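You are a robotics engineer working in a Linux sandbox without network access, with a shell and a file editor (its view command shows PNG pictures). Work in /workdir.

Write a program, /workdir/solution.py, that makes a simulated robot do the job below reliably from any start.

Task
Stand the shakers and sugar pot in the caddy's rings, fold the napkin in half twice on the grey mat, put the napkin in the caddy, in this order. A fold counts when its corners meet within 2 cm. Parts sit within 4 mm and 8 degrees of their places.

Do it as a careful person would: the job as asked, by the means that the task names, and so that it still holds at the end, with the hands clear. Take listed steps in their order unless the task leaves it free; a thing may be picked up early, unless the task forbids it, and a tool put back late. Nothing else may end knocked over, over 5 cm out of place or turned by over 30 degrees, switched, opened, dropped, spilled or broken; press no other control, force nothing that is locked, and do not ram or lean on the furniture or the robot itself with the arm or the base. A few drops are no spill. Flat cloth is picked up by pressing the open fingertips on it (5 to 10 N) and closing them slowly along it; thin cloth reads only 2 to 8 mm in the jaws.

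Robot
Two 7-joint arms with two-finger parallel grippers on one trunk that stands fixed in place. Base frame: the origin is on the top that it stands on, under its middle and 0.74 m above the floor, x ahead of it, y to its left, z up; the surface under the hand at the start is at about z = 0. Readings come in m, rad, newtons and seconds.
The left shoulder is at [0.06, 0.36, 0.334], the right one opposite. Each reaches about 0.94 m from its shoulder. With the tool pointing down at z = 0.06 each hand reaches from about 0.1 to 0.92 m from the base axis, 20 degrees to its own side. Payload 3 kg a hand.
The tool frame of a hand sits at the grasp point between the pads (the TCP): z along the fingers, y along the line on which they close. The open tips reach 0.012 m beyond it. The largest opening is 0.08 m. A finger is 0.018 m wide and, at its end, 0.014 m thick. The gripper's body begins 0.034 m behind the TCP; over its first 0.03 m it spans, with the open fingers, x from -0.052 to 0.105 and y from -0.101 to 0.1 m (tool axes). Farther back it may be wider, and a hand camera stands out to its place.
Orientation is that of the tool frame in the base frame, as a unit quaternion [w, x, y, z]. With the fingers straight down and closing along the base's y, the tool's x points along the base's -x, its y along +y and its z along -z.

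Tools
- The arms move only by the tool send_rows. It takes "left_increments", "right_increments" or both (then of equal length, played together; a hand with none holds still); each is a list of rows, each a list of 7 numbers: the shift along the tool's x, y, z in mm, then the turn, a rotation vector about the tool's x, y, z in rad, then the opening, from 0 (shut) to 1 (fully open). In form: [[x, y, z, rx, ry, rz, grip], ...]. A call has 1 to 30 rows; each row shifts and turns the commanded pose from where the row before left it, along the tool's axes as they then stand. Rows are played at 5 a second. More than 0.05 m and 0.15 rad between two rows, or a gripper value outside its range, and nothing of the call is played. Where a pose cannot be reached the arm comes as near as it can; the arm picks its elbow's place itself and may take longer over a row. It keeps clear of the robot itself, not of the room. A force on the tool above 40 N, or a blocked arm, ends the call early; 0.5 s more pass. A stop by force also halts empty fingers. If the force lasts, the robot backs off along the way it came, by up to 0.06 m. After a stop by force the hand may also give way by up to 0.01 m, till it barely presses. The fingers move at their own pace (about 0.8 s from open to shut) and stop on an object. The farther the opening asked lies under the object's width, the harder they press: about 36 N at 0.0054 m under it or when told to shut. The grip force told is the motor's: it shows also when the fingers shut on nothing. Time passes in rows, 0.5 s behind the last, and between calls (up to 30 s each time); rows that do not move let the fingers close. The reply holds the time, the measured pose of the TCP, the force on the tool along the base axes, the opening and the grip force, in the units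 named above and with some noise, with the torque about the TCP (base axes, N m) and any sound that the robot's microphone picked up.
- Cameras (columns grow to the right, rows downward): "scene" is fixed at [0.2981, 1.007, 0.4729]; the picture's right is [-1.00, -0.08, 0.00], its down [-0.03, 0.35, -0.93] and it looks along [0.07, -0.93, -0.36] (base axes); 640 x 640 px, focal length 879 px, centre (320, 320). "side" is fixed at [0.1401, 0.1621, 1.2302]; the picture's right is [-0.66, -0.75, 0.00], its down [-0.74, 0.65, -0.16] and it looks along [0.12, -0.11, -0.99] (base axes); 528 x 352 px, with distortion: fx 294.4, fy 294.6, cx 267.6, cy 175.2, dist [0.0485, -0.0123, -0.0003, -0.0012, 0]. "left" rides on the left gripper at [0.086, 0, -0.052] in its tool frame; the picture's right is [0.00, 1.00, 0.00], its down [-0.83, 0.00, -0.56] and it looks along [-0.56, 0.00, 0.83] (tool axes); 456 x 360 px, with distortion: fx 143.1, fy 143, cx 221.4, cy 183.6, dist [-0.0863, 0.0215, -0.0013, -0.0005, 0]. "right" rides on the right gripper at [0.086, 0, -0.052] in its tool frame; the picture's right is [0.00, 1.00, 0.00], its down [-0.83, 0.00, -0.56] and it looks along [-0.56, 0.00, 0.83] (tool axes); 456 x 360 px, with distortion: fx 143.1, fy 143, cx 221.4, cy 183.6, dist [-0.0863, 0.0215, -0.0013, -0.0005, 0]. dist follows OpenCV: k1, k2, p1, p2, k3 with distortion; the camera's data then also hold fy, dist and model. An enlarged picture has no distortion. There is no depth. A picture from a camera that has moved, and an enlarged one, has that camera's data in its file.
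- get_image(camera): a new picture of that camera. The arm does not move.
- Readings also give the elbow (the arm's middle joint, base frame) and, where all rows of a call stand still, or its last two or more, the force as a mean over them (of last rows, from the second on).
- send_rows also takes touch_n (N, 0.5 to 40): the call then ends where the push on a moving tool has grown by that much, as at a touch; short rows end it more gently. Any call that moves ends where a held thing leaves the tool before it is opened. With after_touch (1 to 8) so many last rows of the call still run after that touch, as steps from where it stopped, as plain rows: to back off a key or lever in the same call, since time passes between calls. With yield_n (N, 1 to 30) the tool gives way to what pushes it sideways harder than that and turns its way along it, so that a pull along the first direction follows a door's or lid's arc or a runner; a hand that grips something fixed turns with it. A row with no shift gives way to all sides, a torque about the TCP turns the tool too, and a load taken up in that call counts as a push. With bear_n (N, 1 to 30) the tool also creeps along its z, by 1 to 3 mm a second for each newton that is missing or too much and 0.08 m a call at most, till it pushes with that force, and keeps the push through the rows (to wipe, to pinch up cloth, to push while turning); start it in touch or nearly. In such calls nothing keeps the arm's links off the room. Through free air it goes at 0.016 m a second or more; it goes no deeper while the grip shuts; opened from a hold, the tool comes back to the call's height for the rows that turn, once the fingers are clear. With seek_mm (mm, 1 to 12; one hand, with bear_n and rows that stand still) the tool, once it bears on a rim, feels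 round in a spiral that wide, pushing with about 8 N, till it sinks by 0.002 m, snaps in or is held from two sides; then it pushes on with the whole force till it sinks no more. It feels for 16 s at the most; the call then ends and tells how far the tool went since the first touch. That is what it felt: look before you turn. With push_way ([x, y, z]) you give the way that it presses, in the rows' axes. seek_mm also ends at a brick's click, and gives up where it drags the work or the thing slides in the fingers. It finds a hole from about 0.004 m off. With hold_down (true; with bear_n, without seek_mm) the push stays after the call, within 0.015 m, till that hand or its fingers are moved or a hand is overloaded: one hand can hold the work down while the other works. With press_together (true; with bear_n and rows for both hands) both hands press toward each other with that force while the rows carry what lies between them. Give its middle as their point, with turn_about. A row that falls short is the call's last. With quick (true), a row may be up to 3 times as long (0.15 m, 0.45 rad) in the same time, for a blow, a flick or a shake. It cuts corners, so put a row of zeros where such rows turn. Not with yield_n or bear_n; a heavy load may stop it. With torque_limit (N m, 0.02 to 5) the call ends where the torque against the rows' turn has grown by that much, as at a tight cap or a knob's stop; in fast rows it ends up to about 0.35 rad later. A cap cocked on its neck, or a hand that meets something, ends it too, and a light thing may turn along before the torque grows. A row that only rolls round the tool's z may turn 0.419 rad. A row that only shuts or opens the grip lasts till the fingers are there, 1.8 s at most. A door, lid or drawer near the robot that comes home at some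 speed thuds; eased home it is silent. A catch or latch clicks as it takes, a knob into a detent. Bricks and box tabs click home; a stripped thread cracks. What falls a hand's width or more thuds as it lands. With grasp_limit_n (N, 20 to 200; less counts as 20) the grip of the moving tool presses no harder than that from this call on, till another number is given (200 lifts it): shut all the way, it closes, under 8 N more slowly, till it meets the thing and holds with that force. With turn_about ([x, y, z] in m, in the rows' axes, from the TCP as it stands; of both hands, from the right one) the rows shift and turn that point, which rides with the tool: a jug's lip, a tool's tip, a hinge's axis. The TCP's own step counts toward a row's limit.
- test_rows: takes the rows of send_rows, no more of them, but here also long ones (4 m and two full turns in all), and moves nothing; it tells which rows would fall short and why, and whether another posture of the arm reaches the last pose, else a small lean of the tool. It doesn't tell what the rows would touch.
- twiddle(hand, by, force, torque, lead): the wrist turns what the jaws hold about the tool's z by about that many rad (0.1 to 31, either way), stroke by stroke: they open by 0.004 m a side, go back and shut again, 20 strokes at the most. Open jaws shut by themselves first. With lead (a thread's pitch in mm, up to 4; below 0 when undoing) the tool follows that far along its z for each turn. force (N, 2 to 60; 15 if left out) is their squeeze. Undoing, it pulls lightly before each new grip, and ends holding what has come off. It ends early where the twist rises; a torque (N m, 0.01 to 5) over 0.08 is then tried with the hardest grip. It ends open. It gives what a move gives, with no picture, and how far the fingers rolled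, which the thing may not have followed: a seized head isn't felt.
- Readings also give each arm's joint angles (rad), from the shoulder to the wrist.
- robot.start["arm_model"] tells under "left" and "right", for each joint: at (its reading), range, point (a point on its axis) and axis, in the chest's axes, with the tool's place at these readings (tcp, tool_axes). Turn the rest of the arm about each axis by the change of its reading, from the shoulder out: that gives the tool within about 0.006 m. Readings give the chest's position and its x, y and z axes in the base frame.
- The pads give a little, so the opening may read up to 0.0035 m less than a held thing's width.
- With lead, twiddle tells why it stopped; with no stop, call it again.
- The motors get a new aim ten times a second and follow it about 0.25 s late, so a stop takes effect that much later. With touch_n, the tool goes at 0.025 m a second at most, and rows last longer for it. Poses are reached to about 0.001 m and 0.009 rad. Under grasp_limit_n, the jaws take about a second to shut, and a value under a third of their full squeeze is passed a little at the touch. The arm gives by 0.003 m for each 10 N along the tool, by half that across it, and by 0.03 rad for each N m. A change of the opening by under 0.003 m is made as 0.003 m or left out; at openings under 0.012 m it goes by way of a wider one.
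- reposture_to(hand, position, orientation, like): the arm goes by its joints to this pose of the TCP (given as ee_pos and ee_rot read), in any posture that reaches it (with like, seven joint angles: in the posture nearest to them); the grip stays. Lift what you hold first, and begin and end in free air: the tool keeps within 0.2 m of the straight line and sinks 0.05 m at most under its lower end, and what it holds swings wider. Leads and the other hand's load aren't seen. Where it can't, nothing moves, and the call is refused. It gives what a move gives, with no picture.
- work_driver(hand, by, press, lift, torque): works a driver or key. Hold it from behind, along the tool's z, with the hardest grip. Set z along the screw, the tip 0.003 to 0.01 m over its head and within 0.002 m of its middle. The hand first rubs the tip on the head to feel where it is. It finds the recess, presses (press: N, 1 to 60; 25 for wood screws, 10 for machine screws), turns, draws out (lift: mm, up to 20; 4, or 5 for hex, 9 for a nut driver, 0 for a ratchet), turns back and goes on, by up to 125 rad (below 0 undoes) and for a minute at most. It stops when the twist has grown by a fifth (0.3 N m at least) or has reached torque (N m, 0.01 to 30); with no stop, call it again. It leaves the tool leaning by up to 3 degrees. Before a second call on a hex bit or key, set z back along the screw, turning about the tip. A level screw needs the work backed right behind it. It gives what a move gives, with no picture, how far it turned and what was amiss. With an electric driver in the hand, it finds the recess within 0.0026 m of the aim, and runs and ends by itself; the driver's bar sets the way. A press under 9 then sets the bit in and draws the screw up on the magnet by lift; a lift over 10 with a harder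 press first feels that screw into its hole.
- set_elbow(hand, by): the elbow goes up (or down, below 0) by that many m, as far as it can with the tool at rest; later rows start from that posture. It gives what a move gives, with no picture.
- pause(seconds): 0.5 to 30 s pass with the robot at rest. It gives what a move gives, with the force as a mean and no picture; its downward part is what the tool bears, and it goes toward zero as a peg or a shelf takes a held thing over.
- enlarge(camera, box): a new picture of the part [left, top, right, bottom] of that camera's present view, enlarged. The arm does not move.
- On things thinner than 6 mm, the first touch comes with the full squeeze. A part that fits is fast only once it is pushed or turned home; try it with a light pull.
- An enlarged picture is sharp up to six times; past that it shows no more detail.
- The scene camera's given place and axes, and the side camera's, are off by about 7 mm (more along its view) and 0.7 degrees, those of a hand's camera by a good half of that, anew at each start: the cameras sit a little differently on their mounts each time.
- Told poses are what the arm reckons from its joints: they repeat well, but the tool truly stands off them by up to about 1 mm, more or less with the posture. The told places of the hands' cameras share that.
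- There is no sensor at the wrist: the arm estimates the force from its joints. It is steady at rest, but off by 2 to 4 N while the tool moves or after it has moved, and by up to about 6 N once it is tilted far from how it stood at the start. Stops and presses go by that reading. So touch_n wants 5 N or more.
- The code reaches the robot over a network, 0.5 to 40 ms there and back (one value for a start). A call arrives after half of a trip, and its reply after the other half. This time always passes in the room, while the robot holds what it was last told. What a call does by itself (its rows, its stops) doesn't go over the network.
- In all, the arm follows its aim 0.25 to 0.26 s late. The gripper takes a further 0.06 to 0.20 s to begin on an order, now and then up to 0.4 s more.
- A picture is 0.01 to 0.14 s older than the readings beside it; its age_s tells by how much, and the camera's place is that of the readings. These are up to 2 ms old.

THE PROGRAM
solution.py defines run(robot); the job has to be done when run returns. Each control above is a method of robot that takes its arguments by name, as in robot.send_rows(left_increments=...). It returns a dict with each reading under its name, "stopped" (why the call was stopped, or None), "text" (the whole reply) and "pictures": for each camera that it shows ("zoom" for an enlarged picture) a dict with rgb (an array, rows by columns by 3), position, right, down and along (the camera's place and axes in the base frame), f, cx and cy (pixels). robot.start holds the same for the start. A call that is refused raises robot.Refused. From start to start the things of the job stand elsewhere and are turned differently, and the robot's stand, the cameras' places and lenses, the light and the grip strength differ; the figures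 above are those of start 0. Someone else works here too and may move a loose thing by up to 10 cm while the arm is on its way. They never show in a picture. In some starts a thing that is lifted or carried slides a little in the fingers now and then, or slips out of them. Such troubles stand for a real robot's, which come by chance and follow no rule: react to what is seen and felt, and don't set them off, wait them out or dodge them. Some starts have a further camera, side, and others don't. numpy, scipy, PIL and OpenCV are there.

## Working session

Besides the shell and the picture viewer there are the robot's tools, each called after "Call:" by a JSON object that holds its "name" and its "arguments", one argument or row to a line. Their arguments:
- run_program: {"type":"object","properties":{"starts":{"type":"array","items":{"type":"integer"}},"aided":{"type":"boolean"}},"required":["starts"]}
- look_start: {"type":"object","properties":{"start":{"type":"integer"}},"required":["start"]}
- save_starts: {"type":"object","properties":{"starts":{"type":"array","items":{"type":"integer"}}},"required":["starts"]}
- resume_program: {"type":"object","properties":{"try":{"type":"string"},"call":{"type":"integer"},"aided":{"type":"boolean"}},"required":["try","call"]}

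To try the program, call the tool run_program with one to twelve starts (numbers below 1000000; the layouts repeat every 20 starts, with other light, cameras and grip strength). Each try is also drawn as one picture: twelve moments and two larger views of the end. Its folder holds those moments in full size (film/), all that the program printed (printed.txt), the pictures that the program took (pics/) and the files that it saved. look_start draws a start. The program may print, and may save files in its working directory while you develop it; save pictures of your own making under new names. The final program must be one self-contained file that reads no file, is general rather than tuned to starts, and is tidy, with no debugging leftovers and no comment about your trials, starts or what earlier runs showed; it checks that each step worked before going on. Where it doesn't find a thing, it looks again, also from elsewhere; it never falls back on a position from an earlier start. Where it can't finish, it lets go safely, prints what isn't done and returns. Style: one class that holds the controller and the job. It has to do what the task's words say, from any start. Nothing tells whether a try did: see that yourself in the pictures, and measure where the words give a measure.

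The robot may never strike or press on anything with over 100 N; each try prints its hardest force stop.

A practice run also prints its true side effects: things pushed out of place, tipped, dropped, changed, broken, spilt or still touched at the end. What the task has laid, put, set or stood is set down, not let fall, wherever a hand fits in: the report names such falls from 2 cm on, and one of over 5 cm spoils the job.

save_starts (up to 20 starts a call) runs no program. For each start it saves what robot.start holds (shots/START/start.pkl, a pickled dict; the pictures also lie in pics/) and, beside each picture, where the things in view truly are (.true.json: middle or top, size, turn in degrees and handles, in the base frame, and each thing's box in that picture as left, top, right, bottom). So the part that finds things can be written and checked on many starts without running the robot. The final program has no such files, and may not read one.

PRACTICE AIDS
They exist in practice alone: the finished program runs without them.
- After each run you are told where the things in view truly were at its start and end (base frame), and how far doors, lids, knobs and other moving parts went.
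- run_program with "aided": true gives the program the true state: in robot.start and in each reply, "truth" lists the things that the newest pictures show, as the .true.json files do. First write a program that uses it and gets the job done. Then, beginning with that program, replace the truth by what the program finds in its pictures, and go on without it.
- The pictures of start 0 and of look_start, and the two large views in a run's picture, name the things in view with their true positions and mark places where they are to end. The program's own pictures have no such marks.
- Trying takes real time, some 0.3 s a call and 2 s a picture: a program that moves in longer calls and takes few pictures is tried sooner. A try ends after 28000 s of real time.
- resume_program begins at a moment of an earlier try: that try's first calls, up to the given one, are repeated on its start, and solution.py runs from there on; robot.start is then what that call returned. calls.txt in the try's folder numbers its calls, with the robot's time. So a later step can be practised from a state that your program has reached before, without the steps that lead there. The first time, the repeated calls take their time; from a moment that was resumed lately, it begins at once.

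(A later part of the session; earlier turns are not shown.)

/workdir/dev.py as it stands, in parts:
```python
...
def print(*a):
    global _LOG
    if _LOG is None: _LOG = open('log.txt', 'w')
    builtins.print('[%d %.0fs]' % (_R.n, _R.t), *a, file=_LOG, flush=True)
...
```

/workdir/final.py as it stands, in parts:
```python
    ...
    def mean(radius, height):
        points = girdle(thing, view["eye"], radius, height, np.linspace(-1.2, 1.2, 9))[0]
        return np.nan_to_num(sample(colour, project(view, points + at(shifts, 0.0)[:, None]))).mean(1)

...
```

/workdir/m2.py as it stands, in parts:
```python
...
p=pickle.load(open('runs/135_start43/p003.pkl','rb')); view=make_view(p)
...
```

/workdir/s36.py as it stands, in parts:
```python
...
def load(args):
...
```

```bash
cd /workdir && cat > s42.py <<'EOF'
import sys,numpy as np,re,ast
from s36 import load
f=lambda K:' '.join('(%3d,%3d)'%tuple(np.round(K[j,:2])) for j in (1,2,3))
rows=[]
for d,V,K1,K2,K3,E,L in load(sys.argv[1:]):
    tags=[t for t,_ in E]
    if 'before' not in tags or np.abs(K2-K2[0]).max()>45: continue
    b=tags.index('before'); S=[E[b-2][1],E[b-1][1],E[b][1],E[b+1][1],E[b+2][1]]; S=[K-K[0] for K in S]
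    i=[k for k,l in enumerate(L) if 'K before' in l][0]
    w=[l for l in L[:i] if 'w pinch' in l][-1]; p=[l for l in L[:i] if '] press' in l][-1]
    w=float(re.findall(r'0\.\d+',w.split('w pinch')[1])[0])*1000; p=[float(x) for x in re.findall(r'-?\d+\.\d+',p.split('press')[1].replace('np.float64',''))]
    rows.append((w,'%s w %.1f z %.1f F %2.0f mat %s | held %s | rim %s | rel %s'%(d[14:].replace('start',''),w,p[0]*1000,p[1],f(S[0]),f(S[2]-S[0]),f(S[3]-S[2]),f(S[4]-S[3]))))
for w,s in sorted(rows): print(s)
EOF
python3 s42.py 143 144 146 147
```

```text
147_53 w 2.3 z 14.2 F  8 mat (-12, -4) ( -5, -2) (  8, -4) | held (  0,  1) (  2,  0) (  1,  0) | rim ( -7, 13) ( -7, 15) (-14, 20) | rel ( -1,  0) ( -1,  0) ( -2, -1)
144_47 w 2.7 z 14.1 F  9 mat ( -5,-10) ( -6,  5) ( -1,-12) | held ( -2,  1) (  2,  2) ( -1, -1) | rim ( -5, 13) ( -7, 18) (-12, 16) | rel ( -1,  6) ( -3,  6) ( -1,  8)
146_47 w 2.7 z 14.4 F 11 mat (-10, -8) ( -5,-16) (  0,-11) | held (  0,  1) (  0,  0) (  1,  0) | rim ( -1,  8) ( -1, 13) ( -6,  5) | rel (  0, -1) (  1, -1) (  1, -1)
147_54 w 2.7 z 14.2 F 10 mat (-11, -9) (-11,-12) ( -8, -3) | held ( -2,  3) ( -2,  3) ( -1,  0) | rim ( -5, 19) ( -8, 25) (-13, 28) | rel ( -1,  0) ( -1,  0) ( -1,  1)
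144_41 w 2.8 z 14.4 F 10 mat ( -7,-15) (  1, -4) ( -4,-14) | held ( -2,  0) (  0,  0) (  1,  0) | rim ( -7, 15) ( -9, 18) (-14, 24) | rel ( -3,  5) ( -4, 13) ( -4, 10)
143_47 w 2.9 z 14.2 F 11 mat ( -7,-10) (-25,-15) ( -7,-23) | held ( -2,  3) ( -3,  7) ( -7,  6) | rim ( -3,  3) ( -3,  2) ( -8,  8) | rel (  2, -2) (  3, -4) (  4, -3)
147_52 w 2.9 z 14.4 F 11 mat (-12,  0) (-12, -4) ( -3, -4) | held (  0,  0) (  2,  0) (  3,  1) | rim ( -4,  6) (  0,  7) ( -7, 11) | rel (  0,  0) ( -1,  0) (  1, -1)
147_56 w 2.9 z 13.9 F 10 mat ( -9, -6) (-10, -9) (  7,-10) | held ( -1,  2) ( -2,  2) ( -3, -3) | rim (  1,  1) (  1,  1) ( -5,  5) | rel ( -1,  2) ( -2,  1) ( -1,  1)
143_42 w 3.0 z 14.6 F 10 mat ( -9, -6) ( -9,-10) ( -1, -9) | held ( -2,  3) ( -2,  2) ( -1,  0) | rim ( -2,  3) (  0,  4) ( -7,  7) | rel (  0, -1) (  1,  1) (  3,  3)
144_46 w 3.0 z 13.8 F  8 mat ( -8,-14) ( -8,-11) (  7,-11) | held ( -2,  2) ( -1,  2) ( -1, -2) | rim ( -2, 11) ( -5, 15) (-12, 17) | rel (  1, -7) ( -1,  1) (  1,  4)
146_51 w 3.0 z 15.2 F 11 mat ( -8,-15) (  1,-22) ( 15,-19) | held ( -2,  1) ( -2,  0) ( -3, -3) | rim (  2,  7) (  2, 11) ( -3, 15) | rel ( -1,  0) ( -1,  0) ( -1, -1)
147_55 w 3.0 z 14.4 F 10 mat (-10, -8) (-12, -3) (  2, -4) | held (  0,  1) (  0,  1) (  3,  2) | rim (  0,  4) (  0,  4) ( -6,  9) | rel ( -1,  0) ( -1,  0) (  0,  0)
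143_40 w 3.1 z 14.4 F 10 mat (-11,-10) (-14, -8) (  2,-11) | held ( -1,  3) ( -2,  2) ( -2,  0) | rim ( -2,  2) ( -1,  3) ( -8,  5) | rel (  1,  0) (  0, -1) (  2,  3)
144_40 w 3.1 z 14.4 F 11 mat ( -8, -9) (  0,-10) (  9,-10) | held ( -2,  3) ( -2,  1) ( -1, -1) | rim ( -2,  3) ( -4,  5) ( -6,  8) | rel (  1,  0) ( -1,  1) (  1,  2)
144_50 w 3.1 z 14.4 F  9 mat ( -8, -5) (-13,  0) (  6,  0) | held ( -1,  1) (  0,  2) ( -3, -2) | rim (  0,  0) ( -1, -1) ( -4,  0) | rel (  2, -1) (  2,  0) (  2,  3)
146_44 w 3.1 z 14.6 F  6 mat ( -5,-10) ( -4, 22) (  7, -4) | held ( -3,  2) (  5,  0) (  0, -6) | rim (-10, 20) (-16, 18) (-13, 24) | rel (  0,  0) (  0,  0) ( -1, -1)
146_50 w 3.1 z 14.3 F  9 mat (-10,-15) ( -9,-23) (  2,-18) | held ( -3,  2) ( -3,  2) ( -2, -1) | rim ( -1,  7) ( -2, 10) ( -6, 13) | rel (  0,  0) (  0,  0) ( -1,  0)
147_58 w 3.1 z 14.6 F  8 mat (-12, -6) (-15,  1) (  3, -3) | held (  0,  1) (  1,  1) ( -1, -1) | rim ( -2,  7) (-10, 14) (-17, 22) | rel (  1, -1) (  0, -2) ( -1, -1)
147_60 w 3.1 z 14.2 F  8 mat (-11, -4) (-12, -5) (  0, -3) | held ( -1,  2) ( -1,  1) (  2,  0) | rim ( -3,  4) ( -3,  7) ( -9, 12) | rel (  0,  0) ( -1,  0) ( -1,  1)
143_41 w 3.2 z 14.5 F 11 mat (-14, -4) (-18, -3) ( -7, -3) | held (  0,  2) (  1,  4) (  0,  3) | rim ( -2,  1) ( -6,  1) (-14,  7) | rel (  3,  0) (  5,  8) ( 13,  7)
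143_45 w 3.2 z 14.7 F 10 mat ( -9, -7) (-22,-10) (-13, -7) | held ( -1,  1) ( -1,  2) (  0, -1) | rim ( -3,  6) ( -5,  6) ( -5,  3) | rel (  0, -1) (  1, -3) (  3,  1)
143_51 w 3.2 z 14.6 F 10 mat ( -7, -9) (-14, -7) ( -1, -7) | held ( -1,  1) (  0,  2) ( -1, -2) | rim ( -3,  8) ( -4, 12) (-10, 14) | rel (  0,  0) (  0,  1) (  1,  3)
144_45 w 3.2 z 14.5 F  9 mat ( -8, -7) ( -9,-15) ( -6,-13) | held ( -1,  0) ( -2,  1) (  0,  0) | rim ( -2,  5) (  2, 10) ( -3, 11) | rel (  2, -3) (  1, -8) (  3, -4)
146_41 w 3.2 z 14.3 F 12 mat ( -9, -7) ( -3, -1) (  5, -7) | held ( -1,  3) (  1,  4) ( -2,  6) | rim ( -3,  5) ( -7, 11) ( -8, 12) | rel ( -2,  0) ( -3,  0) ( -6,  1)
146_46 w 3.2 z 13.9 F  7 mat (-24,-23) (-40,-21) ( -7,-30) | held ( -2,  2) (  1,  3) ( -2,  1) | rim (  2,  0) ( -4, -3) (  0,  8) | rel (  0,  0) (  0,  0) ( -2, -1)
146_49 w 3.2 z 13.3 F  6 mat ( -9,-23) ( -6,-25) ( 11,-27) | held ( -3,  2) ( -2,  1) ( -3, -3) | rim (  1,  5) (  2,  4) (  4,  8) | rel (  0,  0) (  0,  0) ( -1, -1)
147_57 w 3.2 z 14.3 F  7 mat (-10, -5) (-20,  0) (  4, -2) | held ( -1,  1) (  1,  3) ( -1, -3) | rim ( -2,  3) ( -1,  2) (  1,  6) | rel (  0,  0) (  0,  0) ( -1,  1)
147_63 w 3.2 z 14.6 F 10 mat ( -8, -8) ( -6, -8) (  1, -4) | held (  0,  0) ( -1,  0) (  2, -1) | rim ( -2,  4) ( -2,  5) ( -4,  6) | rel (  0,  0) ( -1,  0) ( -1,  1)
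143_48 w 3.4 z 14.5 F 10 mat (-10, -4) (-14, -6) (-11, -3) | held ( -1,  0) (  0, -1) (  2, -2) | rim ( -2,  2) ( -1,  0) ( -1,  0) | rel (  1,  0) (  0,  2) (  2,  4)
143_50 w 3.4 z 14.3 F 10 mat (-12, -2) (-20,-13) (  5,-16) | held (  0,  4) ( -2,  5) ( -7, -4) | rim ( -3,  5) ( -1,  0) ( -6,  9) | rel (  0, -2) (  2, -2) (  5, -5)
144_44 w 3.4 z 14.3 F  9 mat ( -6,-15) (-14,-11) ( -2, -8) | held ( -3,  1) ( -2,  2) (  0,  0) | rim (  0, 10) (  1,  5) ( -4, 11) | rel (  0,-11) (  0, -7) (  3, -6)
146_45 w 3.5 z 14.7 F 10 mat (-12, -2) (-15, -2) (-12, -3) | held (  0,  3) (  1,  2) (  2,  0) | rim ( -4,  4) ( -3,  2) ( -1,  5) | rel (  0,  0) (  0,  0) ( -1, -1)
147_61 w 3.5 z 14.7 F  8 mat ( -5,-24) ( -3,-10) ( 21,-40) | held ( -3,  0) ( -1, -1) ( -5, -3) | rim (  3,  6) (  1,  6) ( -1, 16) | rel (  0, -1) ( -1, -1) ( -2, -1)
143_43 w 3.6 z 14.5 F  9 mat (-13, -2) (-18, -6) (-11, -2) | held (  0,  3) (  0,  5) (  1,  3) | rim ( -3,  2) ( -1,  2) ( -7,  6) | rel ( -1,  8) (  0,  7) (  0,  7)
144_48 w 3.6 z 14.4 F 10 mat ( -7, -8) ( -5,-10) ( 12, -7) | held ( -2,  1) (  0,  0) ( -1, -4) | rim (  0,  3) (  5,  6) ( -3,  7) | rel (  0, -1) ( -4, -2) (  4,  2)
143_49 w 3.8 z 13.4 F  7 mat ( -6,-11) (-19,-15) ( -8,-15) | held (  0,  0) (  0,  1) ( -1,  1) | rim ( -3,  8) ( -4, 10) ( -8,  9) | rel (  0, -1) (  1, -6) (  6, -1)
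144_43 w 4.0 z 14.3 F  8 mat ( -6,-13) (  3,-22) ( 11,-19) | held ( -3,  2) ( -6, -2) ( -5, -4) | rim ( -4,  9) ( -2, 15) ( -7, 16) | rel (  1, -2) (  0, -2) (  2,  2)
147_59 w 4.3 z 14.1 F  6 mat ( -9,-10) ( -6,-13) (  4,-10) | held ( -2,  2) ( -3,  2) ( -4, -1) | rim ( -2,  7) ( -1,  7) ( -2, 11) | rel (  0,  1) (  0,  1) ( -1,  1)
143_46 w 4.7 z 14.0 F  6 mat (-10, -8) (-10, -5) (  2, -6) | held ( -1,  1) (  0,  2) ( -1,  0) | rim ( -3,  7) ( -4,  5) (-10,  8) | rel (  2, -4) (  1, -1) (  3,  2)
143_44 w 5.2 z 14.3 F 10 mat ( -9,-10) ( -7,-19) ( -5, -7) | held ( -2,  2) ( -3,  2) (  1, -1) | rim ( -2,  8) (  1,  7) ( -6, 12) | rel (  2, -2) (  0,  0) (  3, -3)
147_62 w 7.7 z 14.6 F  9 mat ( -6, -9) (-16, -6) (  0, -7) | held ( -3,  2) ( -1,  3) ( -3, -2) | rim ( -1,  4) ( -3,  1) ( -5,  9) | rel (  0,  1) (  0,  1) ( -1,  2)
144_42 w 9.0 z 14.3 F  8 mat (-12, -9) (  2, -9) (  3,-11) | held ( -1,  2) ( -1, -1) ( -1,  0) | rim ( -3,  7) ( -9, 10) ( -9, 15) | rel (  1, -3) (  0,  2) ( -2,  0)
```

```bash
cd /workdir && cat > s43.py <<'EOF'
import sys,numpy as np,re
from s36 import load
sp=lambda K,n=3:np.linalg.norm((K[:,None]-K)[...,:n],axis=2).max()
for r in sys.argv[1:]:
    M=[];T=[];H=[]
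    for d,V,K1,K2,K3,E,L in load([r]):
        if np.abs(K2-K2[0]).max()>45: continue
        M.append(K2-K2[0])
        t=lambda l:float(re.match(r'\[\d+ (\d+)s',l).group(1))
        i=max(k for k,l in enumerate(L) if 'K laid' in l and k<[q for q,x in enumerate(L) if 'K seen2' in x][0]); j=max(k for k in range(i) if 'w pinch' in L[k]); H.append(t(L[i])-t(L[j]))
        if K3 is not None: T.append(K3-K3[0])
    M=np.array(M); print(r,len(M),'hold %.0f'%np.mean(H),'mat',np.round(M.mean(0)[1:]).astype(int).tolist(),'sd',np.round(M.std(0)[1:]).astype(int).tolist(),'C-D %.0f %.0f'%((M[:,2,0]-M[:,3,0]).mean(),(M[:,2,0]-M[:,3,0]).std()),'pass %.2f %.2f'%(np.mean([sp(K)<=20 for K in M]),np.mean([sp(K,2)<=20 for K in M])))
EOF
python3 s43.py 104 105 106 109 110 119 121 122 124 125 126 131 132 133 135 136 137 138 140 141 142 143 144 146 147 2>&1 | tail -30
```

```text
104 10 hold 9 mat [[1, 14, 0], [-1, 1, 4], [8, 2, 6]] sd [[1, 2, 0], [5, 2, 2], [4, 6, 5]] C-D -10 3 pass 0.50 0.70
105 12 hold 9 mat [[5, 8, 1], [-17, 4, 1], [4, -2, 9]] sd [[3, 4, 0], [8, 7, 3], [10, 4, 6]] C-D -21 7 pass 0.17 0.25
106 7 hold 10 mat [[0, 11, 1], [-6, 0, 7], [4, 2, 8]] sd [[2, 5, 1], [2, 3, 3], [1, 3, 4]] C-D -10 1 pass 0.86 0.86
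109 12 hold 10 mat [[0, 6, 1], [-11, -1, 5], [1, 3, 10]] sd [[4, 8, 0], [4, 4, 3], [5, 4, 4]] C-D -12 3 pass 0.67 0.83
110 8 hold 9 mat [[4, 6, 1], [-8, -3, 4], [6, 0, 7]] sd [[1, 1, 0], [5, 2, 3], [3, 4, 3]] C-D -14 3 pass 0.75 0.88
119 11 hold 9 mat [[3, 7, 1], [-6, 2, 6], [6, 5, 9]] sd [[1, 1, 0], [2, 3, 2], [2, 3, 3]] C-D -12 2 pass 1.00 1.00
121 10 hold 9 mat [[2, 2, 1], [-8, -5, 7], [4, -4, 8]] sd [[2, 9, 1], [7, 4, 5], [4, 9, 4]] C-D -12 4 pass 0.60 0.70
122 11 hold 9 mat [[2, 6, 1], [-9, -3, 4], [5, 2, 10]] sd [[1, 1, 0], [4, 4, 2], [3, 4, 4]] C-D -13 3 pass 0.82 0.91
124 11 hold 9 mat [[2, 7, 1], [-2, -1, 5], [13, 2, 9]] sd [[2, 2, 1], [5, 5, 2], [4, 5, 4]] C-D -15 3 pass 0.82 0.91
125 6 hold 9 mat [[-13, -4, 0], [-11, 0, 1], [-4, 1, 10]] sd [[2, 2, 0], [4, 4, 1], [5, 5, 3]] C-D -7 6 pass 1.00 1.00
126 10 hold 9 mat [[2, -17, 0], [-8, -3, 10], [5, -15, 9]] sd [[3, 5, 1], [5, 7, 5], [10, 6, 4]] C-D -14 8 pass 0.30 0.30
131 12 hold 9 mat [[-10, -6, 0], [-8, -4, 4], [1, -7, 10]] sd [[2, 2, 0], [8, 6, 4], [4, 2, 5]] C-D -9 7 pass 0.67 0.83
132 12 hold 9 mat [[-10, -5, 0], [-3, -2, 3], [8, -6, 13]] sd [[3, 3, 1], [5, 8, 4], [7, 5, 1]] C-D -11 4 pass 0.42 0.58
133 12 hold 9 mat [[-10, -3, 0], [-7, -5, 2], [2, -7, 13]] sd [[2, 4, 0], [8, 9, 4], [6, 6, 3]] C-D -9 8 pass 0.42 0.58
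135 10 hold 15 mat [[-8, -5, 0], [-8, -9, 2], [-1, -8, 10]] sd [[3, 5, 0], [5, 5, 3], [5, 5, 5]] C-D -7 4 pass 0.70 0.90
136 11 hold 15 mat [[-10, -6, 0], [-4, -9, 3], [3, -7, 13]] sd [[3, 3, 0], [7, 8, 3], [6, 7, 3]] C-D -7 8 pass 0.36 0.73
137 12 hold 15 mat [[-9, -6, 0], [-9, -9, 2], [-1, -8, 13]] sd [[3, 6, 0], [10, 4, 3], [8, 4, 3]] C-D -8 9 pass 0.58 0.67
138 12 hold 14 mat [[-10, -4, 0], [-10, -7, 2], [-2, -8, 12]] sd [[3, 5, 1], [5, 7, 4], [7, 7, 3]] C-D -8 10 pass 0.75 0.83
140 11 hold 23 mat [[-10, -7, 0], [-14, -4, 2], [-3, -5, 13]] sd [[3, 3, 0], [4, 6, 3], [4, 3, 2]] C-D -11 5 pass 0.73 0.82
141 12 hold 14 mat [[-9, -11, 0], [-11, -15, 1], [-2, -12, 11]] sd [[3, 3, 0], [5, 6, 2], [7, 4, 5]] C-D -9 4 pass 0.42 0.58
142 11 hold 13 mat [[-6, -9, 0], [-13, -5, 6], [-1, -8, 13]] sd [[6, 6, 1], [7, 11, 8], [6, 4, 5]] C-D -12 5 pass 0.45 0.64
143 12 hold 14 mat [[-10, -7, 0], [-16, -10, 2], [-5, -9, 12]] sd [[2, 3, 0], [6, 5, 4], [6, 6, 4]] C-D -11 6 pass 0.42 0.58
144 10 hold 13 mat [[-8, -10, 1], [-5, -9, 3], [4, -10, 14]] sd [[2, 3, 2], [6, 7, 3], [6, 5, 2]] C-D -8 7 pass 0.10 0.90
146 8 hold 13 mat [[-11, -13, 0], [-10, -11, 4], [3, -15, 12]] sd [[5, 7, 0], [12, 15, 4], [9, 9, 2]] C-D -13 8 pass 0.38 0.38
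147 12 hold 14 mat [[-10, -8, 0], [-11, -6, 1], [3, -8, 13]] sd [[2, 6, 1], [5, 4, 2], [7, 10, 3]] C-D -14 6 pass 0.50 0.83
```

```bash
cd /workdir && for r in "119 122 124" "125" "131 133" "135 136 137 138" "143 144 147"; do echo "== $r"; python3 s36.py $r -q; done; ls runs/124_start*/ | head -20; ls *.py | tr '\n' ' '
```

```text
== 119 122 124
AD BC B-A1 C-D1 B-A2 C-D2 sum2 sum3
 [ 3.335e+02  3.289e+02  3.400e+00 -2.000e-01  2.200e+00 -1.340e+01
 -1.120e+01 -1.460e+01] 
 [1.4 1.2 1.3 1.3 1.2 3.3 3.6 9.5] 32
BC-AD -4.6 1.6 fit sum2 [ -1.35 -17.41] -0.59 fit sum3 [ 1.03 -9.81] 0.17
== 125
AD BC B-A1 C-D1 B-A2 C-D2 sum2 sum3
 [333.2 329.7 -11.2 -14.7 -12.8  -6.8 -19.7 -21.7] 
 [0.8 1.  1.5 1.1 2.3 5.6 6.3 7.2] 6
BC-AD -3.4 1.2 fit sum2 [ -2.68 -28.89] -0.49 fit sum3 [  0.58 -19.68] 0.09
== 131 133
AD BC B-A1 C-D1 B-A2 C-D2 sum2 sum3
 [331.9 328.   -8.9 -12.9  -9.7  -8.9 -18.6 -19.9] 
 [4.9 3.6 1.8 4.5 2.1 7.6 7.9 7.2] 24
BC-AD -3.9 4.2 fit sum2 [ -0.5  -20.57] -0.27 fit sum3 [ -0.26 -20.93] -0.15
== 135 136 137 138
AD BC B-A1 C-D1 B-A2 C-D2 sum2 sum3
 [332.1 327.4  -8.5 -13.2  -9.2  -7.2 -16.4 -18.2] 
 [2.3 5.5 2.1 4.1 2.8 8.2 9.6 9.8] 45
BC-AD -4.7 5.1 fit sum2 [ -1.33 -22.7 ] -0.72 fit sum3 [ -1.25 -24.03] -0.65
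== 143 144 147
AD BC B-A1 C-D1 B-A2 C-D2 sum2 sum3
 [334.6 330.8  -8.  -12.1  -8.7 -10.  -18.7 -18.7] 
 [2.8 2.4 2.1 2.3 2.3 6.8 7.4 5.4] 22
BC-AD -3.9 1.5 fit sum2 [  1.23 -13.92] 0.25 fit sum3 [  1.78 -11.85] 0.49
runs/124_start0/:
calls.txt
film
film.png
log.txt
p003.pkl
p005.pkl
p007.pkl
p009.pkl
p013.pkl
p015.pkl
p018.pkl
p019.pkl
p021.pkl
p028.pkl
p036.pkl
p052.pkl
p056.pkl
p057.pkl
p062.pkl
base.py cl.py cv.py cv2s.py dev.py e.py e106.py e109.py e110.py ed.py f1.py f2.py f3.py fallback_145.py final.py k4.py k5.py k6.py k7.py k8.py kin.py ks.py lib.py m1.py m2.py mont.py nv.py nv2.py ortho.py ov.py pk.py pv.py q1.py q2.py q3.py q4.py rv.py s1.py s10.py s11.py s12.py s13.py s14.py s15.py s16.py s17.py s18.py s19.py s2.py s20.py s21.py s22.py s23.py s24.py s25.py s26.py s27.py s28.py s29.py s3.py s30.py s31.py s32.py s33.py s34.py s35.py s36.py s37.py s38.py s39.py s4.py s40.py s41.py s42.py s43.py s5.py s6.py s7.py s8.py s9.py sn.py solution.py sp.py st.py sv.py t.py t_cal.py 
```

```bash
cd /workdir && ls runs/124_start0/ | grep -v pkl; ls -d .git src* old* bak* 2>/dev/null; ls -la --time-style=full-iso *.py | sort -k6,7 | tail -45 | awk '{print $7,$5,$9}' | cut -c1-8,19- | tr '\n' ';'; echo; grep -n "BIAS\|FLAP\|MARGIN" e110.py | head -20; grep -v "pic\|>>" runs/124_start0/log.txt | cut -c1-210 | head -60
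```

```text
calls.txt
film
film.png
log.txt
pics
printed.txt
solution.py
src
19:22:54 1127 s11.py;19:32:52 1044 cl.py;19:52:19 1249 s13.py;20:12:50 5244 dev.py;20:29:47 1428 s15.py;20:51:20 958 s17.py;20:51:56 1426 s18.py;20:59:10 838 s19.py;21:10:49 865 s20.py;21:11:50 680 m1.py;21:12:44 729 s21.py;21:12:44 659 m2.py;21:21:39 520 s22.py;21:22:05 608 s23.py;21:32:16 632 s24.py;21:33:06 1007 s25.py;21:41:39 987 s26.py;21:52:58 1811 s12.py;21:52:58 1635 s16.py;21:52:58 2224 s27.py;21:52:58 1726 s14.py;21:53:36 1027 s28.py;22:11:40 1584 s29.py;22:24:56 1009 s30.py;22:34:03 573 s31.py;22:34:14 715 s32.py;22:34:57 1337 s33.py;22:35:43 921 s34.py;22:51:43 552 t.py;23:12:36 85720 final.py;23:21:10 85720 fallback_145.py;23:21:25 525 sp.py;23:22:08 1962 s35.py;23:23:57 1968 s36.py;23:24:31 1510 s37.py;23:48:19 1232 s38.py;23:50:21 1653 cv.py;23:51:05 1077 cv2s.py;23:51:48 2075 s39.py;23:54:49 501 s40.py;23:55:47 3067 e.py;23:55:47 96570 solution.py;00:06:11 1673 s41.py;00:06:39 890 s42.py;00:07:38 881 s43.py;
3:BIAS1 = {"left": (.018, -.008), "right": (0.008, 0.004)}; BIAS2 = {"left": (.013, .001), "right": (.010, -.001)}
4:FOLD_MARGINS = (.04, .04); PIN = .0015; DOUBLE_FLAP = .036; DOUBLE_MARGINS = (.022, .031)
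6:SPEED = .0045; SLIDE, DRAG_MARGIN = 1, .025
9:BIAS1 = {"left": (.018, -.006), "right": (0.008, 0.002)}
[21 36s] K seen0 [[219, 187, 1], [190, 31, 1], [351, 22, 1], [353, 205, 1]] open 0.3 top 0.043 gaps [159, 183, 135, 161, 211, 238]
[21 36s] open 0.29 False [([193, 33], np.float64(0.6)), ([255, 3], np.float64(0.2)), ([379, 31], np.float64(0.46)), ([374, 142], np.float64(0.23)), ([353, 202], np.float64(0.77)), ([167, 184], np.float64(0.78))
[28 50s] K seen0 [[260, -105, 2], [290, -443, 1], [532, -437, 1], [534, -124, 1]] open 0.8 top 0.031 gaps [339, 313, 275, 242, 429, 402]
[28 50s] open 0.79 False [([290, -441], np.float64(0.85)), ([570, -428], np.float64(0.75)), ([535, -124], np.float64(0.67)), ([261, -106], np.float64(0.88))]
[36 67s] K seen0 [[244, -82, 1], [276, -422, 1], [530, -401, 1], [573, -88, 1]] open 0.89 top 0.025 gaps [342, 316, 329, 255, 428, 447]
[36 67s] open 0.87 False [([278, -420], np.float64(0.83)), ([572, -395], np.float64(0.78)), ([572, -90], np.float64(0.75)), ([245, -83], np.float64(0.76))]
[40 78s] press [(np.float64(0.0134), 7.9, 0.456), (np.float64(0.0136), 8.0, 0.552)]
[41 78s] w pinch [0.0023, 0.0022]
[41 78s] tcp [[0.267, -0.1184, 0.0247], [0.5575, -0.1279, 0.0245]]
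[43 83s] w span [0.3025 0.0003] [[4.1, -3.0, -0.5], [-4.7, -0.3, 0.8]]
[46 89s] K laid [[267, -349, 6], [285, -44, 1], [617, -46, 1], [609, -351, 7]] open 0.93 top 0.02 gaps [306, 305, 342, 332, 463, 446]
[52 104s] K seen0 [[269, -377, 11], [285, -45, 1], [617, -47, 1], [605, -374, 13]] open 0.97 top 0.014 gaps [333, 327, 336, 332, 480, 459]
[52 104s] open 0.96 True [([269, -379], np.float64(0.84)), ([607, -379], np.float64(0.62)), ([615, -48], np.float64(0.71)), ([286, -46], np.float64(0.87))]
[53 104s] KEEP
[56 109s] aim left 0.0010000000000000217 0.0010000000000000217
[57 109s] aim right 0.002500000000000023 0.0020000000000000226
[57 109s] K aimed [[269, -377, 11], [285, -45, 1], [617, -47, 1], [605, -374, 13]] open 0.97 top 0.014 gaps [333, 327, 336, 332, 480, 459]
[57 109s] w aim [285. -45.] [615. -45.]
[58 113s] press [(np.float64(0.0131), 9.2, 0.382), (np.float64(0.0135), 9.2, 0.644)]
[59 114s] w pinch [0.0022, 0.0022]
[59 114s] tcp [[0.3221, -0.0836, 0.0246], [0.5748, -0.0807, 0.0247]]
[60 114s] K held [[269, -377, 11], [291, -65, 11], [608, -62, 12], [605, -374, 13]] open 0.9 top 0.025 gaps [313, 312, 336, 317, 463, 441]
[62 118s] w free left [ 253. -255.] [(array([ 246., -289.]), np.float64(0.88))]
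[63 118s] w free right [ 588. -255.] [(array([ 585., -279.]), np.float64(0.67))]
[63 118s] K mid [[246, -282, 11], [264, -78, 108], [584, -80, 106], [582, -272, 13]] open 0.6 top 0.122 gaps [227, 213, 336, 320, 405, 384]
[63 118s] w at [ 249. -289.] [ 582. -279.]
[66 123s] K laid [[244, -313, 10], [254, -261, 6], [573, -237, 5], [579, -271, 12]] open 0.47 top 0.021 gaps [53, 35, 338, 320, 338, 325]
[81 167s] K seen1 [[248, -312, 7], [250, -308, 8], [580, -277, 13], [577, -270, 7]] open 0.51 top 0.02 gaps [5, 10, 332, 331, 334, 329]
[81 167s] shape 1 [[248, -312], [584, -281], [585, -111], [234, -146]] [ 2.  2. 17. -1.] 0.973
[84 172s] aim left 0.0010000000000000217 -0.006999999999999985
[85 172s] aim right -0.001999999999999981 -0.009999999999999988
[85 172s] K aimed [[248, -312, 7], [250, -308, 8], [580, -277, 13], [577, -270, 7]] open 0.51 top 0.02 gaps [5, 10, 332, 331, 334, 329]
[85 172s] w aim [ 577. -118.] [ 581. -271.]
[86 178s] press [(np.float64(0.0157), 4.9, 0.323), (np.float64(0.0158), 6.8, 0.333)]
[87 178s] w pinch [0.0089, 0.0025]
[87 178s] tcp [[0.543, -0.1409, 0.0283], [0.543, -0.241, 0.0273]]
[88 178s] K held [[251, -313, 8], [253, -308, 8], [556, -272, 30], [547, -264, 20]] open 0.47 top 0.035 gaps [5, 16, 300, 306, 309, 298]
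[90 183s] K mid [[419, -313, 8], [422, -309, 8], [567, -277, 131], [565, -264, 123]] open 0.29 top 0.135 gaps [5, 15, 192, 193, 196, 189]
[90 183s] w at [ 418. -155.] [ 422. -308.]
[93 188s] K laid [[416, -314, 1], [416, -308, 6], [469, -307, 27], [459, -300, 18]] open 0.26 top 0.031 gaps [8, 15, 48, 57, 59, 45]
[103 216s] K seen2 [[418, -313, 1], [419, -308, 2], [413, -320, 4], [430, -316, 10]] open 0.28 top 0.025 gaps [5, 18, 15, 14, 9, 16]
[103 216s] KEEP
[103 216s] shape 2 [[420, -319], [586, -312], [569, -137], [399, -165]] [ -2.   8.   5. -11.] 1.067
[107 230s] w iron [ 0.5234 -0.2555  0.0147] [0.5, -1.3, 5.1]
[108 230s] K iron [[424, -314, 1], [425, -309, 2], [421, -323, 2], [437, -319, 9]] open 0.28 top 0.031 gaps [5, 18, 16, 15, 10, 17]
[110 233s] Traceback (most recent call last):
  File "solution.py", line 1612, in run
    try: f(robot)
         ~^^^^^^^
  File "solution.py", line 1653, in run
    job.smooth_top(quadrangle(job.last), 0.0); o = job.see_napkin(); is_folded(o, 2)
    ~~~~~~~~~~~~~~^^^^^^^^^^^^^^^^^^^^^^^^^^^
  File "solution.py", line 1503, in smooth_top
    self.travel("left", *waypoint(pin, 0.0, 0.08), height=0.1)
    ~~~~~~~~~~~^^^^^^^^^^^^^^^^^^^^^^^^^^^^^^^^^^^^^^^^^^^^^^^
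  File "solution.py", line 752, in travel
    self.move({hand: [up, (*across, opening), *down]}, step)
    ~~~~~~~~~^^^^^^^^^^^^^^^^^^^^^^^^^^^^^^^^^^^^^^^^^^^^^^^
  File "solution.py", line 732, in move
    raise RuntimeError("an arm fell short of its aim")
```

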